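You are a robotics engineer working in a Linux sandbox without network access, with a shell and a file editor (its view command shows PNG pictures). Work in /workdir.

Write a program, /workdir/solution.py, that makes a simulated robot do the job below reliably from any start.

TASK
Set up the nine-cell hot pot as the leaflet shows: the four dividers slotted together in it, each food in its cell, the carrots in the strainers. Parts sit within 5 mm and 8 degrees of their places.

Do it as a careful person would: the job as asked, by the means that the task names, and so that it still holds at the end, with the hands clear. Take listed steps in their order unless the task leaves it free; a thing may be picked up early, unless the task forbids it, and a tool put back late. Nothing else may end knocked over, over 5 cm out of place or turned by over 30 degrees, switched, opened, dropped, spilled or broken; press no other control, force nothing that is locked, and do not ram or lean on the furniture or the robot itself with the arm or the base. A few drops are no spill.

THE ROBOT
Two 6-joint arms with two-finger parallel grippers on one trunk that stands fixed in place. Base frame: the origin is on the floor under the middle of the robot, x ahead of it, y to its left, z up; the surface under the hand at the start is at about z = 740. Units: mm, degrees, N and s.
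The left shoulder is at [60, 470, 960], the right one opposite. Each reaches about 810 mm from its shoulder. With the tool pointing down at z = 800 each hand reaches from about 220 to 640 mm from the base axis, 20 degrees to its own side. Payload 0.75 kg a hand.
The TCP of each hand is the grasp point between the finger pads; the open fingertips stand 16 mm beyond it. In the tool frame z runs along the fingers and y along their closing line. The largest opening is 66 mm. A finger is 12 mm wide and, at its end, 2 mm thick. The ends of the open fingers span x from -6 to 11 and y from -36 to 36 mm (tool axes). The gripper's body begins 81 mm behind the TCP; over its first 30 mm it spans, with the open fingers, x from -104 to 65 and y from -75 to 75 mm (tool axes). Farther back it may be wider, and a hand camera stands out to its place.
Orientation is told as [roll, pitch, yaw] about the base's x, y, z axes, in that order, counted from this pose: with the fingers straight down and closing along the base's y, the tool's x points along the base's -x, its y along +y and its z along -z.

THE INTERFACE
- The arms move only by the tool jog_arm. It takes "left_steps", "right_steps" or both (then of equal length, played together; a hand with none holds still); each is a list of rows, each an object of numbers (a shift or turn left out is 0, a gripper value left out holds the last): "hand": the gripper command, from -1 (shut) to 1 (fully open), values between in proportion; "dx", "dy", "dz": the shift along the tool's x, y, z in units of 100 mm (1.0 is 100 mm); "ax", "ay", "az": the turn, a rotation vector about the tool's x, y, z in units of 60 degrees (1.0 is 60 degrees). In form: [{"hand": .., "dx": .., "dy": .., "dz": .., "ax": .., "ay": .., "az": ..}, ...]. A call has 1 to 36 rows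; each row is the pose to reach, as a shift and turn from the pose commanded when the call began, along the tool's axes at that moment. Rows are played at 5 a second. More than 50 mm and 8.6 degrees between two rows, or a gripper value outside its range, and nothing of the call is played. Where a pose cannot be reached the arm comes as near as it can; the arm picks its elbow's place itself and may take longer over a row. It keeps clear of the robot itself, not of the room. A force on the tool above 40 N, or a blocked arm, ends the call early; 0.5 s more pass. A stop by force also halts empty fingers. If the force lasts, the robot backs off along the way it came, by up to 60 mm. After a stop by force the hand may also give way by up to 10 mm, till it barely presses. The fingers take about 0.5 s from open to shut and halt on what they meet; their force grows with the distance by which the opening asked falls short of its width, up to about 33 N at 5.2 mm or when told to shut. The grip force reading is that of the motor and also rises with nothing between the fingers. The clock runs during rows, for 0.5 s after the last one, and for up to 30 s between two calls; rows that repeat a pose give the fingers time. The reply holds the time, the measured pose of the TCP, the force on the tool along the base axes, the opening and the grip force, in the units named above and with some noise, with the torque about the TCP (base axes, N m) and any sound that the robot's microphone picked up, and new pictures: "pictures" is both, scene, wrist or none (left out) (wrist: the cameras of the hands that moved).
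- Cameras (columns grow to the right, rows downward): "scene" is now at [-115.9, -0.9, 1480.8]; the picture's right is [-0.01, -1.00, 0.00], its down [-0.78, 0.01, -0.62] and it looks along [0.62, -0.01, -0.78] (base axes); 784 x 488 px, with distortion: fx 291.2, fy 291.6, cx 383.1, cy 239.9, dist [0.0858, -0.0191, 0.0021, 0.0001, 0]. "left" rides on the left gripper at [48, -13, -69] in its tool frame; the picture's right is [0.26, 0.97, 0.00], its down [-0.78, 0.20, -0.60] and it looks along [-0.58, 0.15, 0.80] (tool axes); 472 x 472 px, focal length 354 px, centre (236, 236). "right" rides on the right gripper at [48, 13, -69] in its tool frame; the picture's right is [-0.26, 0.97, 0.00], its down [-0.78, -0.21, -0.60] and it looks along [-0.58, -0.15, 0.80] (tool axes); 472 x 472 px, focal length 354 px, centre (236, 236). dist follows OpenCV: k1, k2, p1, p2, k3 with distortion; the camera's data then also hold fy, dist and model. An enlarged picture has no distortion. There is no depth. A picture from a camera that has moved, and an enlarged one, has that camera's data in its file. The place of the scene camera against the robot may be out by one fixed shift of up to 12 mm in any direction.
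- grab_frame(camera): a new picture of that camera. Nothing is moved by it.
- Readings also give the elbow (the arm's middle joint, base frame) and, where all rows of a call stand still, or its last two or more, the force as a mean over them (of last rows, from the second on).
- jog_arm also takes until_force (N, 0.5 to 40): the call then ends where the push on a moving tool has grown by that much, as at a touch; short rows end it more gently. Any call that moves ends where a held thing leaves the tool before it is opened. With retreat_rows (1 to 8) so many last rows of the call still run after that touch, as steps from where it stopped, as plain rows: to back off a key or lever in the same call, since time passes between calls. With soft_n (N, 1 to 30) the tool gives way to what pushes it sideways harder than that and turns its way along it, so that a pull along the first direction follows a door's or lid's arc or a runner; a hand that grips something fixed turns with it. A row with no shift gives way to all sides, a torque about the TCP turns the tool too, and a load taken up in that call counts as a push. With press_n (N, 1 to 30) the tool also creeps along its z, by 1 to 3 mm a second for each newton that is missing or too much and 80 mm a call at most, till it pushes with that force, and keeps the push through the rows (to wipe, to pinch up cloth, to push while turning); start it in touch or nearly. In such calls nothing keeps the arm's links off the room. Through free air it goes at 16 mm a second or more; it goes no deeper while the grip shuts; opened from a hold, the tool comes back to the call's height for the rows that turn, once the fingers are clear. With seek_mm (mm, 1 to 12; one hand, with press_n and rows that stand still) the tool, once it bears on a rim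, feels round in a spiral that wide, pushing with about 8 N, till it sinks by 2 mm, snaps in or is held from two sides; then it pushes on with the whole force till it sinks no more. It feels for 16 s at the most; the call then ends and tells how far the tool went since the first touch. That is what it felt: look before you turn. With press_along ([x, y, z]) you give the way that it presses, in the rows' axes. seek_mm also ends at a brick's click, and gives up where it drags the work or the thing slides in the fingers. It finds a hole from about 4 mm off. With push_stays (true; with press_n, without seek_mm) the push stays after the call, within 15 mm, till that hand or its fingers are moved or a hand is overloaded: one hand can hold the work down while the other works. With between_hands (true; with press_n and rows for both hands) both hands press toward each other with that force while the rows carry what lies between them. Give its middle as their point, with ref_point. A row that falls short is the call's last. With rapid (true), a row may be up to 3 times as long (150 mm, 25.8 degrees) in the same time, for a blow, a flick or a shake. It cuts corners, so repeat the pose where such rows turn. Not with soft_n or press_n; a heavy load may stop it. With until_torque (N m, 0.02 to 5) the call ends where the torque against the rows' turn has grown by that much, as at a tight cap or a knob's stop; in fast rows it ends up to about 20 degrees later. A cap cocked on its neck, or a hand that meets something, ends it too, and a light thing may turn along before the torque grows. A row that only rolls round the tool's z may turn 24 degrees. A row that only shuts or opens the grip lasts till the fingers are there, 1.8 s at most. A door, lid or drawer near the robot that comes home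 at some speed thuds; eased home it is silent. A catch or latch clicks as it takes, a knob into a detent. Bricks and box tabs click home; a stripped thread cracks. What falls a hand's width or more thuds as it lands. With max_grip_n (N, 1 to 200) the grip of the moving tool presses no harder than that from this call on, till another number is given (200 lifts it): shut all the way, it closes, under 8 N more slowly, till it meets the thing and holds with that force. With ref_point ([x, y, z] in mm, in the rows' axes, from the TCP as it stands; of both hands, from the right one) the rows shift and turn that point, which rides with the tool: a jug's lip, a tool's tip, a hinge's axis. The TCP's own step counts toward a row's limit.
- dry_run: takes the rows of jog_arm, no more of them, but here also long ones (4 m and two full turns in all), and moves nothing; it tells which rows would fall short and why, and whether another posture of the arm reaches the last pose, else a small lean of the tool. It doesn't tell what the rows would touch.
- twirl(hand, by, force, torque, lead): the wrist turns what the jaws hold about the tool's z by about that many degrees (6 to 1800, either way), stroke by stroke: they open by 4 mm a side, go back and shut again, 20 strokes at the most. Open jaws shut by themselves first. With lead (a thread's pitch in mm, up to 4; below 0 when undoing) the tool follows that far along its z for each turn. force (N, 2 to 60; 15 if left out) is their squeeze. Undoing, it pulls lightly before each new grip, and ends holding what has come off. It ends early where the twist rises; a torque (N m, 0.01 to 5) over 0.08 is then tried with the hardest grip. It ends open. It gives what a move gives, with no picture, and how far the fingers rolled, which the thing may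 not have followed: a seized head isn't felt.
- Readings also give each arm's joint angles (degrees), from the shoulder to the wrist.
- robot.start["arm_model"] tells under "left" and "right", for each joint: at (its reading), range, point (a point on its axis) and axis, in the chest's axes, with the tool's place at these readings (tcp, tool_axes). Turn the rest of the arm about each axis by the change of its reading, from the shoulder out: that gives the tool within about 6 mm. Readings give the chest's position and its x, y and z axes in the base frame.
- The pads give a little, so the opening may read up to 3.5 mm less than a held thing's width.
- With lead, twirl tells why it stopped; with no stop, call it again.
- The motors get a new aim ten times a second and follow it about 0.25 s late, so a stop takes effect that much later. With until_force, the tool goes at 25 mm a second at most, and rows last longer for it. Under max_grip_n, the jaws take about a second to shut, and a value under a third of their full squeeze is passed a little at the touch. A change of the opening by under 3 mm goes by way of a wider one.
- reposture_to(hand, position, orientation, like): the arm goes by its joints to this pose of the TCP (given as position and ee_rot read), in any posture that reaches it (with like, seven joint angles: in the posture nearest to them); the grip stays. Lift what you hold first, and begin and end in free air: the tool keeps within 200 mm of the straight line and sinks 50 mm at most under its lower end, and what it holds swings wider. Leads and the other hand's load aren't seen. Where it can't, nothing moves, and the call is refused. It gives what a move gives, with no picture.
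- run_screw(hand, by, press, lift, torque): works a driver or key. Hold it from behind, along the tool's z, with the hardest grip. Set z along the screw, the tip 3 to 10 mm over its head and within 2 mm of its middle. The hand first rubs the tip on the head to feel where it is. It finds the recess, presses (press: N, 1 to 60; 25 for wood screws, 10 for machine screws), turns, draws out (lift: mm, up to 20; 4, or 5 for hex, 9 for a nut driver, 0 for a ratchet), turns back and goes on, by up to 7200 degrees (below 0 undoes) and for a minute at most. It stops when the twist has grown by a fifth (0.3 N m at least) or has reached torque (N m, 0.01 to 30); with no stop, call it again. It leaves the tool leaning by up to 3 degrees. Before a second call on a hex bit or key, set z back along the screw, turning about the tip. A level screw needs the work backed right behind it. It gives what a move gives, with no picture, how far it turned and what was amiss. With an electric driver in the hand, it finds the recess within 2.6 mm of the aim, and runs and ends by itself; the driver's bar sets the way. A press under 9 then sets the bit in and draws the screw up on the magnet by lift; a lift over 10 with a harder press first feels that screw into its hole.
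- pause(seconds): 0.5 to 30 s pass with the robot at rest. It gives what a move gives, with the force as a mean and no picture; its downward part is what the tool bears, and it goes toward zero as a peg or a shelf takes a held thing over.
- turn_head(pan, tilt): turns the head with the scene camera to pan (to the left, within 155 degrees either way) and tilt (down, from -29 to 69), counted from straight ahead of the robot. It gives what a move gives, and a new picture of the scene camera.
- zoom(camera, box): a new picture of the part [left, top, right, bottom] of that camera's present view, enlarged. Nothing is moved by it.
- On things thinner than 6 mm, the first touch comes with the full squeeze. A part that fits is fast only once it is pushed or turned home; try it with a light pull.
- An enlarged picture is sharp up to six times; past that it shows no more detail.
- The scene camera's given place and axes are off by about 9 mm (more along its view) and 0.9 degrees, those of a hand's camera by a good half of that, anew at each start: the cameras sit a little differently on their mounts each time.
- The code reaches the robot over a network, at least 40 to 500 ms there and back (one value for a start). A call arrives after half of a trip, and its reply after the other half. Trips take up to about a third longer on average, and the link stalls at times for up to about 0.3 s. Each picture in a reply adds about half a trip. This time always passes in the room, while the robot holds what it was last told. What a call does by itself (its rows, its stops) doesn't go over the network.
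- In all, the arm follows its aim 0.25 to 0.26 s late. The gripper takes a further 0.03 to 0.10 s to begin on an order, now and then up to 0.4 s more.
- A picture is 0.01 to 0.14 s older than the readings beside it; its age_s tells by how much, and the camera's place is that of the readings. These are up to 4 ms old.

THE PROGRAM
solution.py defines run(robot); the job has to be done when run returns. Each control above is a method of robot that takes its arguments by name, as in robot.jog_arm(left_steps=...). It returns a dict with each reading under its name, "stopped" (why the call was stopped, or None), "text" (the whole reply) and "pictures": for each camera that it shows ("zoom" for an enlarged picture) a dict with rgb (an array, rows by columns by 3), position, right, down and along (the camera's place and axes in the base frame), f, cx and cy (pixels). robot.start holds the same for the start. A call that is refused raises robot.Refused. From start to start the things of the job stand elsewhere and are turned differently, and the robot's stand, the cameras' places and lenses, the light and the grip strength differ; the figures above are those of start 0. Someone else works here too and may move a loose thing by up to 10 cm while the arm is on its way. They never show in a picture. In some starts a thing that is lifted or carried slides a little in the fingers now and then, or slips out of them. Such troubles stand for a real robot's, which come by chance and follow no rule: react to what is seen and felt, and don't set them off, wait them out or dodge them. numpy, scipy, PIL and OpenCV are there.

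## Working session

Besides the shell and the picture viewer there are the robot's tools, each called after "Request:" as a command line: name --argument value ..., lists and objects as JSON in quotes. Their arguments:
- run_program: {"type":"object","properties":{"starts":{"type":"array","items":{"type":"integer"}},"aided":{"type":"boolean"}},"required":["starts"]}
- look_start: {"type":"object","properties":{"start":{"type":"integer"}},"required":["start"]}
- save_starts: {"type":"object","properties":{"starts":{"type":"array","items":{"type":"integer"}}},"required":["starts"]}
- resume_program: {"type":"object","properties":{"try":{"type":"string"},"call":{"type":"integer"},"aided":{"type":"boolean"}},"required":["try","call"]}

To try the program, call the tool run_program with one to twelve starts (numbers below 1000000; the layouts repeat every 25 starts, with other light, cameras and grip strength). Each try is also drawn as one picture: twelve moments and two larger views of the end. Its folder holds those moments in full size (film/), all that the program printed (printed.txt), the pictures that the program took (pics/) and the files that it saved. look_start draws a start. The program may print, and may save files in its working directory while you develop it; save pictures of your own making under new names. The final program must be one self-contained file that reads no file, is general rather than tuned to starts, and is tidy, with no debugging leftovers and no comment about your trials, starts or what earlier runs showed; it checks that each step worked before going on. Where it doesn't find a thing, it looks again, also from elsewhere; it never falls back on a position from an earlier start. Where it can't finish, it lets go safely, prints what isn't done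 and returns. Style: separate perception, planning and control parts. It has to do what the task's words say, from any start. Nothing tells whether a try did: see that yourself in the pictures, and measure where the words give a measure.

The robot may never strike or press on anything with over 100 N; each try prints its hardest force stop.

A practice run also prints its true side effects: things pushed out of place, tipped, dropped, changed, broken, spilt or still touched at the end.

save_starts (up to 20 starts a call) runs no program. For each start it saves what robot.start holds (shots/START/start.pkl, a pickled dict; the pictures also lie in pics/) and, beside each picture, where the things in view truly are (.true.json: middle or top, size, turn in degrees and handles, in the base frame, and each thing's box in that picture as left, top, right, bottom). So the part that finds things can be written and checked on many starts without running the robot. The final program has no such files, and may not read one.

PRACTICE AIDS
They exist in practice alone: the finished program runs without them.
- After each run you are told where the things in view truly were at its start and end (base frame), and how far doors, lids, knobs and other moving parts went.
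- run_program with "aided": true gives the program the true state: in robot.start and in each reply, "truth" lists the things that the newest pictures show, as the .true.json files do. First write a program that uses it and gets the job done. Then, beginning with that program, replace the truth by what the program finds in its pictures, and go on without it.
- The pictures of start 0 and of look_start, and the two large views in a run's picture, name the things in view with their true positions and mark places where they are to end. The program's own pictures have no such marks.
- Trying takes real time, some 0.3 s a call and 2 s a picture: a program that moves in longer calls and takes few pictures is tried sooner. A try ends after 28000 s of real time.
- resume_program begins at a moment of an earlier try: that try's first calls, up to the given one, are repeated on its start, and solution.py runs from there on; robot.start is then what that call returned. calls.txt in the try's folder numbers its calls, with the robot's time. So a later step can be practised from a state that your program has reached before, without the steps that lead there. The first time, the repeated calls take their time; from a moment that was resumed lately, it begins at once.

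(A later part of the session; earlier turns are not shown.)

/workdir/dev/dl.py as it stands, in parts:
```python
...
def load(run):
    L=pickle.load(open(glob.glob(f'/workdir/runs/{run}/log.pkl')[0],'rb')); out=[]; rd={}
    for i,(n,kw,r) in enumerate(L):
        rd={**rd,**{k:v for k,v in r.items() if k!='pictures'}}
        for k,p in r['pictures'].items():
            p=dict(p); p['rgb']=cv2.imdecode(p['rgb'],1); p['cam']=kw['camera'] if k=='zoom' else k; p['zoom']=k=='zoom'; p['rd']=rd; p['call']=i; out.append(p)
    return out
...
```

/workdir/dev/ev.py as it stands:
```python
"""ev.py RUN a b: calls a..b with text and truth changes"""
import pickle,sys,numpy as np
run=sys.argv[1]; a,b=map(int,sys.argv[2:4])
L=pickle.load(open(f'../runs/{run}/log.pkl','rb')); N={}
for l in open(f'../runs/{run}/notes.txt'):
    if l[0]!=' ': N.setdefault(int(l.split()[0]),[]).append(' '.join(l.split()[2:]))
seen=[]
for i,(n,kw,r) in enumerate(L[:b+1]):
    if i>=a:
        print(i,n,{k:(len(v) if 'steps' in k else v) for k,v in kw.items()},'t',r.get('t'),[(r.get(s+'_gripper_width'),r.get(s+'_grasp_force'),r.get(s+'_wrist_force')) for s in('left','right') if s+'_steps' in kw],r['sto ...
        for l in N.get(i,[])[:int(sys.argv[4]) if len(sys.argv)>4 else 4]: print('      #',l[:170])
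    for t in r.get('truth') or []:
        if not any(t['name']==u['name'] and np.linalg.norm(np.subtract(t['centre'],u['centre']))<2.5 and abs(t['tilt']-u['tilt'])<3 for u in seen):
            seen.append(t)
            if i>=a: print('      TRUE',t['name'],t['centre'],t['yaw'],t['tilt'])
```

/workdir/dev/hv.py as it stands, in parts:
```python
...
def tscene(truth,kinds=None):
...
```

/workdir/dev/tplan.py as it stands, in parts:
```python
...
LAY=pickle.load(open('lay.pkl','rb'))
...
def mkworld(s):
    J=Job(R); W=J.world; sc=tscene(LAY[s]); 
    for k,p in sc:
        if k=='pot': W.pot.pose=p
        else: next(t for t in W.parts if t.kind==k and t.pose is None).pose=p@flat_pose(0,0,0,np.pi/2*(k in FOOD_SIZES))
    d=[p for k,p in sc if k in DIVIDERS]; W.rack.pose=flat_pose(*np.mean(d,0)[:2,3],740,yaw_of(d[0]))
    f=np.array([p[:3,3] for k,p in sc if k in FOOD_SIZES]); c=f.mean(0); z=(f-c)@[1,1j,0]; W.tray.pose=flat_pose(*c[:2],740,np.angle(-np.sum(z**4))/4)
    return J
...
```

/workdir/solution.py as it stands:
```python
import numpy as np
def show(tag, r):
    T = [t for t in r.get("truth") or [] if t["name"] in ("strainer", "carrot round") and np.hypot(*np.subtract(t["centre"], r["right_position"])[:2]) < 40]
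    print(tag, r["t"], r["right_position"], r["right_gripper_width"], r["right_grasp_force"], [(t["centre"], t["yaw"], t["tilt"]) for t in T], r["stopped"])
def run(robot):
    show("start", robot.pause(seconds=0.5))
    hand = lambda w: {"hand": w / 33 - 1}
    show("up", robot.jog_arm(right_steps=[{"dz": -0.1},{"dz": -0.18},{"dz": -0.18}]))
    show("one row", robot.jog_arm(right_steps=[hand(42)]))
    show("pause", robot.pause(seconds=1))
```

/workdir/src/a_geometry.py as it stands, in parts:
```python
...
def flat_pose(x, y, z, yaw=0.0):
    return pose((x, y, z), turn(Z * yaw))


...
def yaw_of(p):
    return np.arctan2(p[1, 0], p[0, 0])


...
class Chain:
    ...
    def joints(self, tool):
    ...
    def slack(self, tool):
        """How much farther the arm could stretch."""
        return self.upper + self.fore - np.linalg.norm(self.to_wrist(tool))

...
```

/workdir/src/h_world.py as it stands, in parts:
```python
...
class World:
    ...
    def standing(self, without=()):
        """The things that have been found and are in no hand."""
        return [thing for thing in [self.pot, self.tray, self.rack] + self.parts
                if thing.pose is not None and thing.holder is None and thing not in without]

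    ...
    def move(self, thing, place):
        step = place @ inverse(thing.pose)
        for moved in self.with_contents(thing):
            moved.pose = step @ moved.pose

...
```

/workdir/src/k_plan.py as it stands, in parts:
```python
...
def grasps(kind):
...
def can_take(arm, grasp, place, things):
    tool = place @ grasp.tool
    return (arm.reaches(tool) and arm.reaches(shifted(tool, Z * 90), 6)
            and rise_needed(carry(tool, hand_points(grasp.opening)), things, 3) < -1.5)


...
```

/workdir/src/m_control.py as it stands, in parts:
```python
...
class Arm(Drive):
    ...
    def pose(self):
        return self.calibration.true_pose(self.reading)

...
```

Request:
resume_program --try "015_start10" --call 281 --aided true

```text
start 10: the program ran to its end; ended at 741 s after 4 calls; force stops 0; side effects: gp strainer1 is still touched; gp carrot6 does not stay where it was left; gp strainer1 does not stay where it was left; picture: runs/022_start10/film.png
truly, at the start (base frame, mm): square pot middle [568.0, 24.0, 772.0], turned -86.0 degrees; slotted divider middle [541.0, 353.0, 777.0], turned 26.0 degrees; slotted divider middle [571.0, 290.0, 777.0], turned 26.0 degrees; slotted divider middle [556.0, 321.0, 777.0], turned 26.0 degrees; slotted divider middle [586.0, 258.0, 777.0], turned 26.0 degrees; strainer middle [700.0, -208.0, 790.0], turned -84.0 degrees; strainer middle [720.0, -315.0, 790.0], turned -93.0 degrees; corn round middle [380.0, -182.0, 756.0], turned -99.0 degrees; corn round middle [448.0, -325.0, 756.0], turned -89.0 degrees; tofu cube middle [451.0, -183.0, 761.0], turned -93.0 degrees; tofu cube middle [521.0, -256.0, 761.0], turned -85.0 degrees; shiitake mushroom middle [379.0, -253.0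, 756.0], turned -97.0 degrees; shiitake mushroom middle [519.0, -327.0, 756.0], turned -83.0 degrees; carrot round middle [377.0, -324.0, 756.0], turned -95.0 degrees; carrot round middle [522.0, -185.0, 756.0], turned -87.0 degrees; soup base block middle [450.0, -254.0, 757.0], turned -91.0 degrees
truly, at the end (base frame, mm): square pot middle [319.0, 9.0, 772.0], turned -89.0 degrees; slotted divider middle [357.0, 10.0, 771.0], turned -89.0 degrees; slotted divider middle [281.0, 9.0, 771.0], turned -89.0 degrees; slotted divider middle [319.0, -28.0, 771.0], turned 0.0 degrees; slotted divider middle [319.0, 47.0, 771.0], turned 1.0 degrees; strainer middle [320.0, -68.0, 794.0], turned -89.0 degrees; strainer middle [316.0, 81.0, 794.0], turned 91.0 degrees; corn round middle [244.0, -69.0, 756.0], turned -87.0 degrees; tofu cube middle [242.0, 10.0, 761.0], turned -89.0 degrees; tofu cube middle [395.0, 9.0, 761.0], turned -89.0 degrees; shiitake mushroom middle [379.0, -253.0, 756.0], turned -97.0 degrees; shiitake mushroom middle [519.0, -327.0, 756.0], turned -83.0 degrees; carrot round middle [314.0, 74.0, 760.0], turned -70.0 degrees; soup base block middle [319.0, 10.0, 757.0], turned -89.0 degrees; divider rack middle [563.0, 306.0, 754.0], turned -64.0 degrees; ring lid middle [503.0, 573.0, 755.0], turned -90.0 degrees
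start 736.3 [318.7, 84.7, 796.9] 37.8 13.6 [([319.0, 87.0, 794.0], 91.0, 0), ([318.0, 84.0, 781.0], -70.0, 2)] None
up 737.9 [315.4, 77.6, 798.0] 37.8 13.3 [([316.0, 83.0, 794.0], 91.0, 0), ([315.0, 76.0, 782.0], -70.0, 3)] None
one row 739.3 [314.9, 76.0, 798.2] 40.6 0.1 [([316.0, 81.0, 794.0], 91.0, 0), ([314.0, 74.0, 760.0], -70.0, 0)] None
pause 741.3 [314.9, 76.2, 798.6] 40.6 0.0 [([316.0, 81.0, 794.0], 91.0, 0), ([314.0, 74.0, 760.0], -70.0, 0)] None
```

```bash
cd /workdir; sed -n 95,165p src/a_geometry.py; cat dev/tplan.py; sed -n 150,163p runs/015_start6/notes.txt | cut -c1-600; cd dev; python ev.py 015_start13 248 262 2
```

```text
def tilt_of(p):
    return np.arccos(np.clip(p[2, 2], -1, 1))


def tool_pose(position, yaw, along=-Z):
    """A hand turned by yaw about the vertical, then leaned so that its fingers point along."""
    return pose(position, swing(-Z, unit(along)) @ turn(Z * yaw) @ TOOL_DOWN)


def tool_yaw(p):
    return yaw_of(swing(p[:3, 2], -Z) @ p[:3, :3] @ TOOL_DOWN)


class Chain:
    """Kinematics of one arm: waist, shoulder, elbow and a roll-pitch-roll wrist."""

    WRIST_TO_TOOL = np.array([[0.0, 0, 1], [0, 1, 0], [-1, 0, 0]])
    MASSES = (0.8, 0.7, 0.7)

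    def __init__(self, model, chest):
        points = np.array(model["point"]) + chest
        self.shoulder = points[1]
        self.upper = np.linalg.norm(points[3] - points[1])
        self.fore = np.linalg.norm(points[5] - points[3])
        self.hand = np.linalg.norm(np.array(model["tcp"]) + chest - points[5])

    def frames(self, q):
        """The tool's pose, and a point on each joint's axis with that axis."""
        rotation, place, points, axes = np.eye(3), self.shoulder, [], []
        for axis, angle, length in zip((Z, Y, Y, X, Y, X), q, (0, self.upper, self.fore, 0, 0, self.hand)):
            points.append(place)
            axes.append(rotation @ axis)
            rotation = rotation @ turn(axis * angle)
            place = place + rotation[:, 0] * length
        return pose(place, rotation @ self.WRIST_TO_TOOL), np.array(points), np.array(axes)

    def tool(self, q):
        return self.frames(q)[0]

    def to_wrist(self, tool):
        return tool[:3, 3] - tool[:3, 2] * self.hand - self.shoulder

    def joints(self, tool):
        wrist = self.to_wrist(tool)
        span = min(np.linalg.norm(wrist), self.upper + self.fore - 0.5)
        elbow = np.arccos(np.clip((span**2 - self.upper**2 - self.fore**2) / (2 * self.upper * self.fore), -1, 1))
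        waist = np.arctan2(wrist[1], wrist[0])
        shoulder = -np.arctan2(wrist[2], np.hypot(*wrist[:2]))
        shoulder -= np.arctan2(self.fore * np.sin(elbow), self.upper + self.fore * np.cos(elbow))
        m = (turn(Z * waist) @ turn(Y * (shoulder + elbow))).T @ tool[:3, :3] @ self.WRIST_TO_TOOL.T
        return np.array([waist, shoulder, elbow, np.arctan2(m[1, 0], -m[2, 0]),
                         np.arccos(np.clip(m[0, 0], -1, 1)), np.arctan2(m[0, 1], m[0, 2])])

    def slack(self, tool):
        """How much farther the arm could stretch."""
        return self.upper + self.fore - np.linalg.norm(self.to_wrist(tool))

    def reaches(self, tool, slack=12.0):
        q = self.joints(tool) / DEG
        return self.slack(tool) > slack and q[2] < 150 and abs(q[3]) < 100 and 12 < q[4] < 119 and abs(q[5]) < 166

    def loads(self, q, payload):
        """Rough torque of the arm's own weight and its payload (kg) about each joint (N m)."""
        tool, points, axes = self.frames(q)
        lumps = (points[2], points[3], (points[3] + tool[:3, 3]) / 2 - 15 * tool[:3, 0], tool[:3, 3])
        torques = np.zeros(6)
        for lump, mass, joints in zip(lumps, (*self.MASSES, payload), (2, 3, 6, 6)):
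            moment = np.cross(lump - points[:joints], -Z * mass * 9.81e-3)
            torques[:joints] += np.sum(moment * axes[:joints], axis=1)
        return torques
from hv import *
LAY=pickle.load(open('lay.pkl','rb'))
class R: start=pickle.load(open('../shots/0/start.pkl','rb'))
def mkworld(s):
    J=Job(R); W=J.world; sc=tscene(LAY[s]); 
    for k,p in sc:
        if k=='pot': W.pot.pose=p
        else: next(t for t in W.parts if t.kind==k and t.pose is None).pose=p@flat_pose(0,0,0,np.pi/2*(k in FOOD_SIZES))
    d=[p for k,p in sc if k in DIVIDERS]; W.rack.pose=flat_pose(*np.mean(d,0)[:2,3],740,yaw_of(d[0]))
    f=np.array([p[:3,3] for k,p in sc if k in FOOD_SIZES]); c=f.mean(0); z=(f-c)@[1,1j,0]; W.tray.pose=flat_pose(*c[:2],740,np.angle(-np.sum(z**4))/4)
    return J
if __name__=='__main__':
  for s in map(int,sys.argv[1:]):
    J=mkworld(s); W=J.world; home=W.pot.pose
    g,h=plan_slide(W,J.arms,WORKPLACE); note('START',s,'slide',home,g,*[x.tool for x in h]); W.move(W.pot,g)
    for seat in SEATS:
        for _ in range(3):
            if seat.occupant(W): break
            m=plan_move(W,J.arms,seat)
            if m is None: note('NONE',seat.name); break
            note(seat.name,m.arm.side,m.cost,'from',m.thing.pose@m.grasp.tool,'to',m.goal@m.grasp.tool,'drop',release_height(m.goal@m.grasp.tool,m.grasp.width,W.standing([m.thing]))); m.thing.pose=m.goal
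    g,h=plan_slide(W,J.arms,home); note('back',g)
      upper divider [428.8 290.2 776.9 0.4 0.0 24.6]
      strainer [710.0 -216.6 740.0 0.0 0.0 -64.9]
      strainer [731.5 -315.6 740.0 0.0 0.0 -89.8]
      tofu [591.5 -291.2 743.5 0.0 0.0 4.0]
      tofu [523.1 -217.8 743.5 0.0 0.0 -4.1]
      corn [518.2 -359.9 743.5 0.0 0.0 -1.9]
      corn [452.1 -215.5 743.5 0.0 0.0 -1.9]
      soup [520.6 -288.8 743.5 0.0 0.0 -2.1]
      carrot [593.7 -220.1 743.5 0.0 0.0 -1.9]
      carrot [447.1 -357.5 743.5 0.0 0.0 -1.9]
      mushroom [589.3 -362.3 743.5 0.0 0.0 6.1]
      mushroom [449.8 -286.6 743.5 0.0 0.0 -7.9]
49 23/152 go right [237.5 -2.3 890.0 0.0 0.0 14.8] off [0.3 0.8 -0.5] 0.24
50 24/153 bearings right Fit(q0.78 s72 n1.1) [1.1 -2.9 0.1 0.1 0.1 0.1]
248 jog_arm {'right_steps': 18} t 571.0 [(56.3, 0.1, [0.5, 0.5, 0.7])]  
      # go right [496.1 -242.1 812.5 0.0 0.0 93.2] off [1.0 0.7 0.0] 0.18
249 grab_frame {'camera': 'right'} t None []  
      # bearings right Fit(q0.59 s41 n1.6) [0.5 -0.8 -0.1 -0.3 -0.2 -0.3]
      # standing soup Fit(q0.76 s25 n0.2) 0.83 [0.2 -0.0 0.0 0.0 0.0 0.4]
250 jog_arm {'right_steps': 12} t 574.5 [(56.3, 0.1, [-0.7, -0.3, 1.3])]  
      # go right [496.3 -242.1 767.5 0.0 0.0 93.5] off [-0.4 -0.9 -0.9] 0.13
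251 jog_arm {'right_steps': 6, 'max_grip_n': 15} t 576.4 [(39.4, 14.2, [-2.0, -1.6, 0.1])]  
      # grip soup 39.40 14.20
252 jog_arm {'right_steps': 10} t 579.1 [(39.4, 14.4, [0.1, 0.1, -3.6])]  
      # go right [495.3 -243.0 807.2 0.2 0.1 93.4] off [0.3 0.3 -0.5] 0.18
      # grip soup 39.40 14.40
      TRUE soup base block [488.0, -259.0, 797.0] -88.0 0
253 jog_arm {'right_steps': 22} t 581.8 [(6.5, 0.1, [2.1, 0.8, 0.1])] stopped in row 10 (right hand): the held thing left the tool; the commanded pose is now the measured one 
      # TROUBLE the move was stopped: stopped in row 10 (right hand): the held thing left the tool; the commanded pose is now the measured one
      TRUE soup base block [478.0, -250.0, 757.0] -90.0 0
254 jog_arm {'right_steps': 18} t 586.2 [(0.1, 14.7, [0.3, 0.8, -0.3])]  
      # go right [300.0 -480.0 1000.0 0.0 0.0 30.0] off [3.4 -2.6 2.2] 0.73
255 reposture_to {'hand': 'right', 'position': [293.8773688039998, -493.1920105669334, 1008.3858352061272], 'orientation': [-0.6169042398451879, -1.078924470584404, 24.59250419801571], 'like': [-5.6, -23.1, 0.0, 123.9, -0.1, 79.0, -30.3]} t 587.1 []  
256 zoom {'camera': 'scene', 'box': [293, 229, 477, 344]} t None []  
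      # vessel pot Fit(q0.71 s124 n0.0) [0.0 -0.1 0.0 0.0 -0.0 0.0]
257 zoom {'camera': 'scene', 'box': [401, 201, 534, 284]} t None []  
      # vessel tray Fit(q0.72 s127 n0.0) [-0.0 -0.0 0.0 0.0 0.0 0.0]
258 zoom {'camera': 'scene', 'box': [216, 200, 347, 281]} t None []  
      # vessel rack Fit(q0.67 s25 n0.4) [-0.2 -1.1 0.0 0.0 0.0 -0.1]
      # standing lower divider Fit(q0.58 s29 n0.2) 1 [0.1 -0.3 0.2 -0.0 0.0 0.0]
259 zoom {'camera': 'scene', 'box': [153, 113, 578, 377]} t None []  
      # standing soup Fit(q0.72 s20 n1.3) 0.81 [-5.0 1.3 0.0 0.0 0.0 -2.5]
      # standing soup Fit(q0.15 s4 n0.6) 0.53 [1.4 -1.3 0.0 0.0 0.0 2.6]
260 jog_arm {'right_steps': 17} t 594.7 [(55.3, 0.0, [-3.5, -2.8, 0.5])]  
      # go right [487.7 -235.0 812.5 0.0 0.0 0.9] off [0.5 0.5 1.6] 0.25
261 grab_frame {'camera': 'right'} t None []  
      # bearings right Fit(q0.67 s25 n0.4) [-0.3 0.2 -0.1 0.0 0.0 0.1]
      # standing soup Fit(q0.77 s25 n0.1) 0.92 [-0.1 0.2 0.0 0.0 0.0 0.2]
262 jog_arm {'right_steps': 12} t 598.2 [(55.3, 0.1, [0.9, 1.0, 2.5])]  
      # go right [487.6 -234.8 767.5 0.0 0.0 1.1] off [0.3 0.6 -0.2] 0.08
```

```bash
cd /workdir/dev; grep -A16 "^1[56][0-9] .*world" ../runs/015_start6/notes.txt | head -20; cat > far.py <<'E'
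from tplan import *
J=mkworld(6); W=J.world; W.move(W.pot,WORKPLACE); c=J.arms[1].chain; print(c.upper,c.fore,c.hand,c.shoulder)
s=[t for t in W.parts if t.kind=='strainer'][0]; 
for s0 in range(25):
    print(s0,[ (p[:2,3].round().tolist(),round(yaw_of(p)/DEG)) for k,p in tscene(LAY[s0]) if k=='strainer'])
for x,y,yaw in ((778,-157,-65),(800,-250,-70),(820,-200,-65),(840,-230,-65),(740,-120,-65)):
    s.pose=flat_pose(x,y,740,yaw*DEG)
    for arm in J.arms[1:]:
        g=sorted(grasps('strainer'),key=lambda g:-arm.chain.slack(s.pose@g.tool))[:3]
        print(x,y,arm.side,[(round(arm.chain.slack(s.pose@k.tool)),round(k.cost**.5*12),(arm.chain.joints(s.pose@k.tool)/DEG).round().tolist(),can_take(arm,k,s.pose,W.standing())) for k in g])
E
python far.py
```

```text
162 43/345 world 
      pot [329.9 -7.1 740.0 0.0 0.0 -0.1] inpot [0.0 0.0 0.0 0.0 0.0 0.0]
      tray [520.9 -289.0 740.0 0.0 0.0 -1.9]
      rack [435.3 275.0 740.0 0.0 0.0 24.6]
      lower divider [367.5 -6.3 771.1 -0.1 0.0 -90.1] inpot [37.6 0.8 31.1 -0.1 0.0 -90.1]
      lower divider [291.8 -7.0 770.9 -0.1 0.1 -90.3] inpot [-38.1 0.0 30.9 -0.1 0.1 -90.2]
      upper divider [329.1 32.1 770.8 0.3 0.0 0.1] inpot [-0.9 39.3 30.8 0.3 0.0 0.2]
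      upper divider [330.1 -45.3 770.9 -0.4 -0.0 -0.1] inpot [0.3 -38.2 30.9 -0.4 -0.0 -0.0]
      strainer [776.7 -171.4 740.0 0.0 0.0 -61.1]
      strainer [330.1 67.2 744.0 0.0 -0.0 90.3] inpot [0.0 74.3 4.0 0.0 -0.0 90.4]
      tofu [591.5 -291.2 743.5 0.0 0.0 4.1]
      tofu [523.1 -217.8 743.5 0.0 0.0 -4.1]
      corn [518.2 -359.9 743.5 0.0 0.0 -1.9]
      corn [452.1 -215.5 743.5 0.0 0.0 -1.9]
      soup [520.6 -288.8 743.5 0.0 0.0 -2.1]
      carrot [593.7 -220.1 743.5 0.0 0.0 -1.9]
      carrot [447.1 -357.5 743.5 0.0 0.0 -1.9]
--
162 46/348 world 
      pot [329.9 -7.1 740.0 0.0 0.0 -0.1] inpot [0.0 0.0 0.0 0.0 0.0 0.0]
305.8268464343836 299.93247573412253 199.73865424599197 [  60. -470.  960.]
0 [([691.0, -204.0], -84), ([686.0, -308.0], -66)]
1 [([671.0, -197.0], -94), ([673.0, -334.0], -63)]
2 [([702.0, -200.0], -103), ([703.0, -317.0], -96)]
3 [([732.0, -188.0], -104), ([658.0, -329.0], -99)]
4 [([699.0, -193.0], -87), ([693.0, -318.0], -87)]
5 [([713.0, -195.0], -84), ([726.0, -310.0], -61)]
6 [([711.0, -201.0], -64), ([734.0, -300.0], -89)]
7 [([692.0, -206.0], -72), ([669.0, -341.0], -93)]
8 [([713.0, -197.0], -64), ([743.0, -293.0], -104)]
9 [([700.0, -200.0], -80), ([720.0, -287.0], -92)]
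10 [([700.0, -206.0], -84), ([720.0, -313.0], -93)]
11 [([699.0, -209.0], -100), ([690.0, -335.0], -98)]
12 [([713.0, -208.0], -101), ([732.0, -296.0], -95)]
13 [([729.0, -173.0], -87), ([686.0, -318.0], -73)]
14 [([713.0, -189.0], -101), ([710.0, -296.0], -76)]
15 [([751.0, -206.0], -65), ([700.0, -323.0], -71)]
16 [([714.0, -192.0], -104), ([685.0, -348.0], -89)]
17 [([699.0, -205.0], -89), ([712.0, -337.0], -105)]
18 [([747.0, -212.0], -75), ([687.0, -328.0], -84)]
19 [([735.0, -203.0], -106), ([720.0, -332.0], -126)]
20 [([716.0, -213.0], -76), ([692.0, -317.0], -95)]
21 [([686.0, -202.0], -102), ([708.0, -322.0], -101)]
22 [([621.0, -198.0], -80), ([669.0, -334.0], -112)]
23 [([674.0, -194.0], -95), ([704.0, -286.0], -106)]
24 [([647.0, -179.0], -68), ([674.0, -299.0], -122)]
778 -157 right [(11, 70, [20.0, -5.0, 22.0, 61.0, 5.0, 118.0], np.False_), (10, 70, [20.0, -5.0, 21.0, 50.0, 6.0, -52.0], np.False_), (6, 65, [20.0, -4.0, 17.0, 20.0, 13.0, 159.0], np.False_)]
800 -250 right [(21, 70, [13.0, -9.0, 30.0, 102.0, 7.0, 75.0], np.False_), (20, 70, [13.0, -9.0, 29.0, 94.0, 7.0, -97.0], np.False_), (16, 65, [13.0, -8.0, 26.0, 43.0, 10.0, 134.0], np.False_)]
820 -200 right [(-15, 70, [15.0, 4.0, 5.0, 38.0, 15.0, 139.0], np.False_), (-17, 70, [15.0, 3.0, 5.0, 37.0, 15.0, -39.0], np.False_), (-20, 65, [15.0, 2.0, 5.0, 26.0, 20.0, 151.0], np.False_)]
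840 -230 right [(-28, 70, [12.0, 4.0, 5.0, 45.0, 17.0, 131.0], np.False_), (-29, 70, [12.0, 3.0, 5.0, 44.0, 17.0, -47.0], np.False_), (-33, 65, [12.0, 2.0, 5.0, 32.0, 22.0, 144.0], np.False_)]
740 -120 right [(32, 70, [25.0, -12.0, 37.0, -179.0, 5.0, -1.0], np.False_), (31, 70, [25.0, -12.0, 37.0, -178.0, 5.0, 178.0], np.False_), (27, 65, [25.0, -12.0, 34.0, -2.0, 3.0, -177.0], np.False_)]
```

```bash
cd /workdir; cat src/e_fit.py; sed -n 1,94p src/a_geometry.py | grep -A1 "^def \|^import\|^from\|^\"\"\"" | grep -v "^--" | head -70; cat build.py dev/ed.py dev/log.py
```

```text
# ======================================================================================
# Perception: fitting shapes to pictures
# ======================================================================================


def hidden(points, eye, boxes):
    """Which points lie behind one of the (pose, half sizes) boxes, seen from the eye."""
    rays = points.reshape(-1, 3) - eye
    length, rays = np.linalg.norm(rays, axis=1), unit(rays)
    result = np.zeros(len(rays), bool)
    for place, half in boxes:
        to_box = place[:3, 3] - eye
        near = np.flatnonzero(to_box @ to_box - (rays @ to_box) ** 2 < half @ half)
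        middle, local = to_box @ place[:3, :3], rays[near] @ place[:3, :3] + 1e-9
        a, b = (middle - half) / local, (middle + half) / local
        enter = np.maximum(np.minimum(a, b).max(axis=1), 0.0)
        result[near] |= np.minimum(np.maximum(a, b).min(axis=1), length[near]) > enter + 0.5
    return result.reshape(points.shape[:-1])


class View:
    """A picture, the pose of its camera (right, down, along) and the pixels that the robot hides."""

    CHANNELS = np.array([[0.33, 0.34, 0.33], [1.0, -1.0, 0.0], [0.0, 1.0, -1.0]], np.float32)

    def __init__(self, picture):
        self.rgb = np.ascontiguousarray(picture["rgb"], np.uint8)
        self.channels = cv2.GaussianBlur(self.rgb.astype(np.float32) @ self.CHANNELS.T, (0, 0), 0.6)
        axes = np.stack([picture["right"], picture["down"], picture["along"]], axis=1)
        self.told = pose(picture["position"], Rotation.from_matrix(axes).as_matrix())
        self.pose = self.told
        self.focal, self.centre = picture["f"], np.array([picture["cx"], picture["cy"]]) - 0.5
        self.size = np.array(self.rgb.shape[1::-1])
        self.blocked = np.zeros(self.rgb.shape[:2], np.uint8)

    @property
    def eye(self):
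        return self.pose[:3, 3]

    def depth(self, points):
        return (points - self.eye) @ self.pose[:3, 2]

    def project(self, points):
        local = (points - self.eye) @ self.pose[:3, :3]
        return self.centre + self.focal * local[..., :2] / np.maximum(local[..., 2:], 3.0)

    def on_level(self, pixels, z):
        """Where the rays through the pixels meet the height z."""
        flat = (np.asarray(pixels, float) - self.centre) / self.focal
        rays = flat @ self.pose[:3, :2].T + self.pose[:3, 2]
        return self.eye + rays * (z - self.eye[2]) / np.minimum(rays[..., 2:], -1e-3)

    def outline(self, points):
        return cv2.convexHull(np.clip(np.round(self.project(points)), -9000, 9000).astype(np.int32))

    def block(self, points, margin):
        hull = self.outline(points)
        cv2.fillConvexPoly(self.blocked, hull, 1)
        cv2.polylines(self.blocked, [hull], True, 1, max(1, int(2 * margin)))

    def shows(self, pixels):
        inside = np.all((pixels > 2) & (pixels < self.size - 3), axis=-1)
        index = np.clip(np.round(pixels), 0, self.size - 1).astype(int)
        return inside & (self.blocked[index[..., 1], index[..., 0]] == 0)

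    def sample(self, pixels, image=None):
        """The channels (or another image of this view) at pixels of any array shape."""
        image = self.channels if image is None else image
        grid = np.asarray(pixels, np.float32).reshape(len(pixels), -1, 2)
        values = cv2.remap(image, grid, None, cv2.INTER_LINEAR, borderMode=cv2.BORDER_REPLICATE)
        return values.reshape(pixels.shape[:-1] + image.shape[2:])


class Probe:
    """The picture's edges found across each visible piece of a shape at a guessed pose."""

    CANDIDATES = 10
    HALF_CONTRAST = 2.5
    STEP = 0.5

    def __init__(self, view, shape, place, spread, boxes):
        self.view = view
        ends, weight = shape.seen_from(carry(inverse(place), view.eye))
        world = carry(place, ends)
        along = np.linspace(0.1, 0.9, 7)[:, None]
        points = world[:, :1] + along * (world[:, 1:] - world[:, :1])
        pixels = view.project(points)
        length = np.linalg.norm(pixels[:, -1] - pixels[:, 0], axis=1)
        keep = view.shows(pixels).all(axis=1) & (view.depth(points).min(axis=1) > 20) & (length > 1.5)
        keep[keep] = ~hidden(points[keep, ::3], view.eye, list(boxes) + shape.boxes_at(place)).any(axis=1)
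        self.ends, pixels = ends[keep], pixels[keep]
        self.weight = weight[keep] * np.clip(length[keep] / 8, 0.3, 1)
        self.middle = view.project(world[keep].mean(axis=1))
        tangent = unit(pixels[:, -1] - pixels[:, 0])
        self.normal = np.stack([-tangent[:, 1], tangent[:, 0]], axis=1)
        self.blur = np.hypot(0.7, 0.3 * view.focal / view.depth(points[keep, 3]))
        self.slope = (self.offsets(np.array([nudged(place, 1e-3 * column) for column in spread.T])) / 1e-3).T
        self.reach = np.minimum(3 * np.linalg.norm(self.slope, axis=1) + 3 * self.blur + 1, 130)
        if len(self.ends):
            self.search(pixels)

    def search(self, pixels):
        count = max(int(self.reach.max() / self.STEP) + 3, self.CANDIDATES)
        steps = np.arange(-count, count + 1) * self.STEP
        across = pixels[:, None] + steps[None, :, None, None] * self.normal[:, None, None]
        profile = self.view.sample(across).mean(axis=2)
        rise = np.linalg.norm(np.gradient(profile, self.STEP, axis=1), axis=2)
        before, after = np.roll(rise, 1, axis=1), np.roll(rise, -1, axis=1)
        valid = (rise > before) & (rise >= after) & self.view.shows(across[:, :, 3])
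        valid &= np.abs(steps) <= self.reach[:, None]
        crest = np.maximum(rise - 0.7 * ndimage.grey_opening(rise, size=(1, 13)) - 0.4, 0)
        strength = valid * crest / (crest + self.HALF_CONTRAST)
        nearness = 1 - 0.3 * (steps / self.reach[:, None]) ** 2
        best = np.argsort(-strength * nearness, axis=1)[:, :self.CANDIDATES]
        exact = steps + self.STEP * 0.5 * (before - after) / np.minimum(before - 2 * rise + after, -1e-6)
        self.found = np.take_along_axis(np.where(valid, exact, 0), best, axis=1).astype(np.float32)
        self.strength = np.take_along_axis(strength, best, axis=1).astype(np.float32)

    def offsets(self, places):
        """How far across its search line each piece lies, for each of many poses."""
        world = self.ends.reshape(-1, 3) @ places[:, :3, :3].transpose(0, 2, 1) + places[:, None, :3, 3]
        pixels = self.view.project(world).reshape(len(places), -1, 2, 2)
        start, run = pixels[:, :, 0] - self.middle, pixels[:, :, 1] - pixels[:, :, 0]
        crossing = self.normal[:, 0] * run[..., 1] - self.normal[:, 1] * run[..., 0]
        return (start[..., 0] * run[..., 1] - start[..., 1] * run[..., 0]) / np.minimum(crossing, -0.3)

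    def match(self, places, slack):
        """For each pose and piece: the way to the best edge, its support and the tolerance used."""
        tolerance = np.hypot(self.blur, slack * self.reach).astype(np.float32)
        misses = self.found - self.offsets(places).astype(np.float32)[..., None]
        support = self.strength / (1 + 0.25 * (misses / tolerance[:, None]) ** 2) ** 2
        best = support.argmax(axis=2)[..., None]
        return (np.take_along_axis(misses, best, axis=2)[..., 0],
                np.take_along_axis(support, best, axis=2)[..., 0] * self.weight, tolerance)


class Fit:
    """A fitted pose; information is about twists along its own axes, from the pictures alone."""

    def __init__(self, place, support=0.0, amount=0.0, information=np.zeros((6, 6)), state=np.zeros(1)):
        self.pose, self.support, self.amount = place, support, amount
        self.information, self.state = information, state
        self.quality = support / max(amount, 1e-6)
        self.score = support - 0.25 * amount - 0.2 * state @ state

    def good(self, quality=0.42, support=6.0):
        return self.quality > quality and self.support > support


def spread_of(shift, degrees):
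    """Standard deviations of a twist as the columns of a matrix; a zero holds that direction."""
    sizes = np.r_[np.broadcast_to(shift, 3), np.broadcast_to(degrees, 3) * DEG]
    return np.diag(sizes)[:, sizes > 0]


def spread_about(pivot, place, spread):
    """A spread along the axes of the pose pivot, told along the axes of place."""
    seen = inverse(place) @ pivot
    rotation = seen[:3, :3]
    return np.block([[rotation, np.cross(np.eye(3), seen[:3, 3]) @ rotation], [0 * rotation, rotation]]) @ spread


class Fitter:
    """Finds the pose near a guess at which a shape's edges lie on edges of the views."""

    def __init__(self, views, shape, guess, spread, boxes=()):
        self.views, self.shape, self.guess, self.spread, self.boxes = views, shape, guess, spread, boxes
        self.random = np.random.default_rng(0)

    def poses(self, states):
        twists = states @ self.spread.T
        steps = np.tile(np.eye(4), (len(states), 1, 1))
        steps[:, :3, :3], steps[:, :3, 3] = Rotation.from_rotvec(twists[:, 3:]).as_matrix(), twists[:, :3]
        return self.guess @ steps

    def descend(self, state, scale, count, slacks):
        """Lets many starts around a state slide onto the nearest edges; best first."""
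        place = self.poses(state[None])[0]
        probes = [Probe(view, self.shape, place, self.spread * scale, self.boxes) for view in self.views]
        probes = [probe for probe in probes if len(probe.ends)]
        if not probes:
            return [Fit(place, state=state)]
        slope = np.concatenate([probe.slope for probe in probes]) / scale
        states = state + scale * self.random.normal(size=(count, len(state))) * np.linspace(0, 1.4, count)[:, None] ** 0.5
        for slack in slacks:
            places = self.poses(states)
            matches = [probe.match(places, slack) for probe in probes]
            miss, support, tolerance = (np.concatenate(part, axis=-1) for part in zip(*matches))
            weighted = (support / tolerance**2)[:, None] * slope.T
            stiffness = weighted @ slope
            pull = weighted @ miss[..., None] - states[..., None]
            states = states + np.linalg.solve(stiffness + np.eye(len(state)), pull)[..., 0]
        amount = sum(probe.weight.sum() for probe in probes)
        unmix, total, places = np.linalg.pinv(self.spread), support.sum(axis=1), self.poses(states)
        fits = []
        for k in np.argsort(0.2 * np.sum(states**2, axis=1) - total):
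            if all(np.abs(slope @ (states[k] - fit.state)).max() > 2.5 for fit in fits):
                fits.append(Fit(places[k], total[k], amount, unmix.T @ stiffness[k] @ unmix, states[k]))
            if len(fits) == 4:
                break
        return fits

    def polish(self, state):
        return self.descend(state, 0.01, 1, (0.2, 0, 0, 0))[0]

    def best(self, effort=1):
        state = np.zeros(self.spread.shape[1])
        slacks = (0.15, 0.15, 0.1, 0.07, 0.05, 0.03, 0.02, 0.01)
        fits = self.descend(state, 1.0, 40 * effort, slacks)
        for scale, kept in ((0.6, 4), (0.35, 3), (0.12, 2))[0 if effort > 1 else 1:]:
            found = [fit for start in fits[:kept] for fit in self.descend(start.state, scale, 12 * effort, slacks)[:2]]
            fits = sorted((self.polish(fit.state) for fit in found), key=lambda fit: -fit.score)
        return self.polish(fits[0].state)


def fit_shape(views, shape, guess, spread, boxes=(), effort=1):
    return Fitter(views, shape, guess, spread, boxes).best(effort)
"""Sets up the nine-cell hot pot.

"""
import functools
import itertools
import typing

import cv2
import numpy as np
from scipy import ndimage
from scipy.spatial.transform import Rotation

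def unit(v):
    v = np.asarray(v, float)
def wrap(angle, period=2 * np.pi):
    return (angle + period / 2) % period - period / 2
def turn(vector):
    """Rotation matrix of a rotation vector."""
def turn_vector(matrix):
    return Rotation.from_matrix(matrix[:3, :3]).as_rotvec()
def swing(a, b):
    """The shortest rotation that takes direction a to direction b."""
def pose(position=(0, 0, 0), rotation=np.eye(3)):
    result = np.eye(4)
def flat_pose(x, y, z, yaw=0.0):
    return pose((x, y, z), turn(Z * yaw))
def inverse(p):
    return pose(-p[:3, :3].T @ p[:3, 3], p[:3, :3].T)
def carry(p, points):
    """Points of a frame, told in the frame that its pose p is given in."""
def shifted(p, shift):
    return pose(p[:3, 3] + shift, p[:3, :3])
def at_height(p, z):
    return shifted(p, Z * (z - p[2, 3]))
def nudged(p, twist):
    """The pose shifted (first three numbers) and turned (last three) along its own axes."""
def twist_between(a, b):
    step = inverse(a) @ b
def gap(a, b):
    """Distance and angle between two poses."""
def yaw_of(p):
    return np.arctan2(p[1, 0], p[0, 0])
import glob,sys,re
src=''.join(open(f).read() for f in sorted(glob.glob('/workdir/src/*.py')))
if 'final' in sys.argv:
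    src=re.sub(r'(?m)^ *for [^\n]*:\n( *)note\([^\n]*\n(?!\1)','',src)
    src=re.sub(r'(?m)^ *note\(.*\n','',src)
else:
    src+=open('/workdir/dev/note.py').read()+''.join(open(f).read() for f in sys.argv[1:])+open('/workdir/dev/log.py').read()
compile(src,'solution.py','exec'); open('/workdir/solution.py','w').write(src); print(len(src.splitlines()),'lines')
def sub(p,*pairs):
    p='/workdir/src/'+p; s=open(p).read()
    for a,b in zip(pairs[::2],pairs[1::2]):
        assert a in s,(p,a); s=s.replace(a,b)
    open(p,'w').write(s)


import pickle, time, traceback
np.set_printoptions(precision=2, suppress=True, linewidth=170)
class Log:
    def __init__(s,robot):
        s._r=robot; s.start=robot.start; s.Refused=robot.Refused; s.log=[('start',{},s.strip(robot.start))]
    def strip(s,r):
        r=dict(r); r['pictures']={k:{a:(b if a!='rgb' else cv2.imencode('.png',b)[1]) for a,b in v.items()} for k,v in r.get('pictures',{}).items()}; return r
    def __getattr__(s,n):
        def f(**kw):
            r=getattr(s._r,n)(**kw); s.log.append((n,kw,s.strip(r))); DEV['n']=len(s.log)-1
            if r.get('truth'): DEV['truth']=r['truth']
            return r
        return f
    def save(s): pickle.dump(s.log,open('log.pkl','wb'))
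_run=run
def run(robot):
    robot=Log(robot)
    try: _run(robot)
    except Exception: print(traceback.format_exc())
    finally: robot.save(); open('notes.txt','w').write('\n'.join(DEV['notes']))
```

```bash
cd /workdir/dev; cat > mover.py <<'E'
import pickle,sys,glob,numpy as np
for d in sorted(glob.glob('../runs/'+sys.argv[1])):
    try: L=pickle.load(open(d+'/log.pkl','rb'))
    except Exception: continue
    known=[dict(t) for t in L[0][2].get('truth') or []]; rd={}; prev=None
    for i,(n,kw,r) in enumerate(L):
        before=dict(rd); rd.update(r)
        for t in r.get('truth') or []:
            same=[u for u in known if u['name']==t['name']]
            if not same: known.append(dict(t)); continue
            if min(np.linalg.norm(np.subtract(t['centre'],u['centre'])) for u in same)>12:
                dist=[np.linalg.norm(np.subtract(t['centre'],rd[s+'_position'])) for s in('left','right')]
                hold=[rd[s+'_grasp_force']>3 for s in('left','right')]
                if not all(hold) and min(dist)>62 and not any(h and x<90 for h,x in zip(hold,dist)): print(d[8:],i,n,rd['t'],t['name'],t['centre'],t['yaw'],t['tilt'],'hands',[(np.round(before[s+'_position']).tolist(),np.round(rd[s+'_position']).tolist()) for s in('left','right') if s+'_steps' in kw],r['stopped'] or '')
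                known.append(dict(t))
E
python mover.py '01[1-5]*'
```

```text
011_start0 33 jog_arm 56.8 square pot [350.0, 33.0, 772.0] -91.0 0 hands [([415.0, 33.0, 797.0], [235.0, 35.0, 798.0])] 
011_start16 24 jog_arm 44.0 square pot [346.0, 36.0, 772.0] -85.0 0 hands [([468.0, 21.0, 796.0], [233.0, 23.0, 796.0])] 
011_start5 13 jog_arm 19.5 square pot [470.0, 96.0, 772.0] -92.0 0 hands [([299.0, 480.0, 999.0], [376.0, 44.0, 870.0])] 
011_start5 32 jog_arm 50.8 square pot [351.0, 69.0, 772.0] -104.0 0 hands [([395.0, 23.0, 795.0], [237.0, 27.0, 799.0])] 
011_start5 34 jog_arm 54.0 square pot [325.0, 66.0, 772.0] -106.0 0 hands [([237.0, 27.0, 799.0], [230.0, 24.0, 801.0])] 
012_start0 29 jog_arm 74.2 square pot [447.0, 53.0, 772.0] -93.0 0 hands [([298.0, 474.0, 998.0], [461.0, 151.0, 846.0])] 
013_start1 57 grab_frame 130.8 square pot [336.0, 14.0, 772.0] -90.0 0 hands [] 
013_start1 58 jog_arm 134.1 square pot [370.0, 60.0, 772.0] -90.0 0 hands [([228.0, -2.0, 881.0], [257.0, -61.0, 880.0])] 
014_start0 287 jog_arm 632.8 carrot round [331.0, 72.0, 760.0] -86.0 0 hands [([330.0, 78.0, 836.0], [330.0, 78.0, 838.0])] 
014_start1 288 jog_arm 618.5 carrot round [320.0, 69.0, 767.0] -11.0 90 hands [([316.0, 58.0, 859.0], [307.0, 54.0, 861.0])] stopped in row 9 (right hand): the held thing left the tool; the commanded pose is now the measured one
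014_start1 311 jog_arm 662.8 shiitake mushroom [437.0, -311.0, 756.0] -100.0 0 hands [([322.0, -76.0, 842.0], [421.0, -251.0, 814.0])] 
014_start1 344 jog_arm 727.5 shiitake mushroom [477.0, -214.0, 756.0] -88.0 0 hands [([560.0, -332.0, 806.0], [478.0, -203.0, 838.0])] stopped in row 14 (right hand): the held thing left the tool; the commanded pose is now the measured one
014_start2 307 jog_arm 688.4 shiitake mushroom [512.0, -275.0, 756.0] -116.0 0 hands [([335.0, -76.0, 847.0], [462.0, -249.0, 814.0])] 
014_start2 308 grab_frame 688.4 shiitake mushroom [543.0, -291.0, 756.0] -116.0 0 hands [] 
014_start3 64 jog_arm 174.3 square pot [427.0, -21.0, 772.0] -90.0 0 hands [([248.0, 6.0, 892.0], [564.0, 338.0, 846.0])] 
014_start4 31 jog_arm 87.5 square pot [512.0, 91.0, 772.0] -90.0 0 hands [([293.0, 473.0, 998.0], [466.0, 136.0, 846.0])] 
014_start4 288 jog_arm 665.0 carrot round [322.0, 69.0, 760.0] -87.0 0 hands [([321.0, 81.0, 828.0], [322.0, 83.0, 830.0])] 
015_start10 31 jog_arm 88.1 square pot [490.0, 30.0, 772.0] -87.0 0 hands [([278.0, 496.0, 998.0], [489.0, 128.0, 846.0])] 
015_start12 31 jog_arm 75.7 square pot [461.0, 21.0, 772.0] -88.0 0 hands [([316.0, 477.0, 999.0], [462.0, 132.0, 846.0])] 
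015_start13 253 jog_arm 581.8 soup base block [478.0, -250.0, 757.0] -90.0 0 hands [([488.0, -256.0, 807.0], [448.0, -192.0, 845.0])] stopped in row 10 (right hand): the held thing left the tool; the commanded pose is now the measured one
015_start13 290 jog_arm 661.1 carrot round [470.0, -301.0, 756.0] -93.0 0 hands [([331.0, 63.0, 847.0], [421.0, -329.0, 812.0])] 
015_start13 291 grab_frame 661.1 carrot round [502.0, -281.0, 756.0] -94.0 0 hands [] 
015_start14 234 jog_arm 566.6 soup base block [500.0, -303.0, 757.0] -92.0 0 hands [([262.0, -77.0, 839.0], [520.0, -246.0, 814.0])] 
015_start14 235 grab_frame 566.6 soup base block [494.0, -317.0, 757.0] -92.0 0 hands [] 
015_start6 155 jog_arm 387.2 strainer [778.0, -157.0, 790.0] -60.0 0 hands [([324.0, 117.0, 888.0], [693.0, -234.0, 870.0])] 
015_start8 257 jog_arm 634.5 corn round [252.0, -86.0, 756.0] -88.0 0 hands [([327.0, -10.0, 790.0], [326.0, -10.0, 790.0])] 
```

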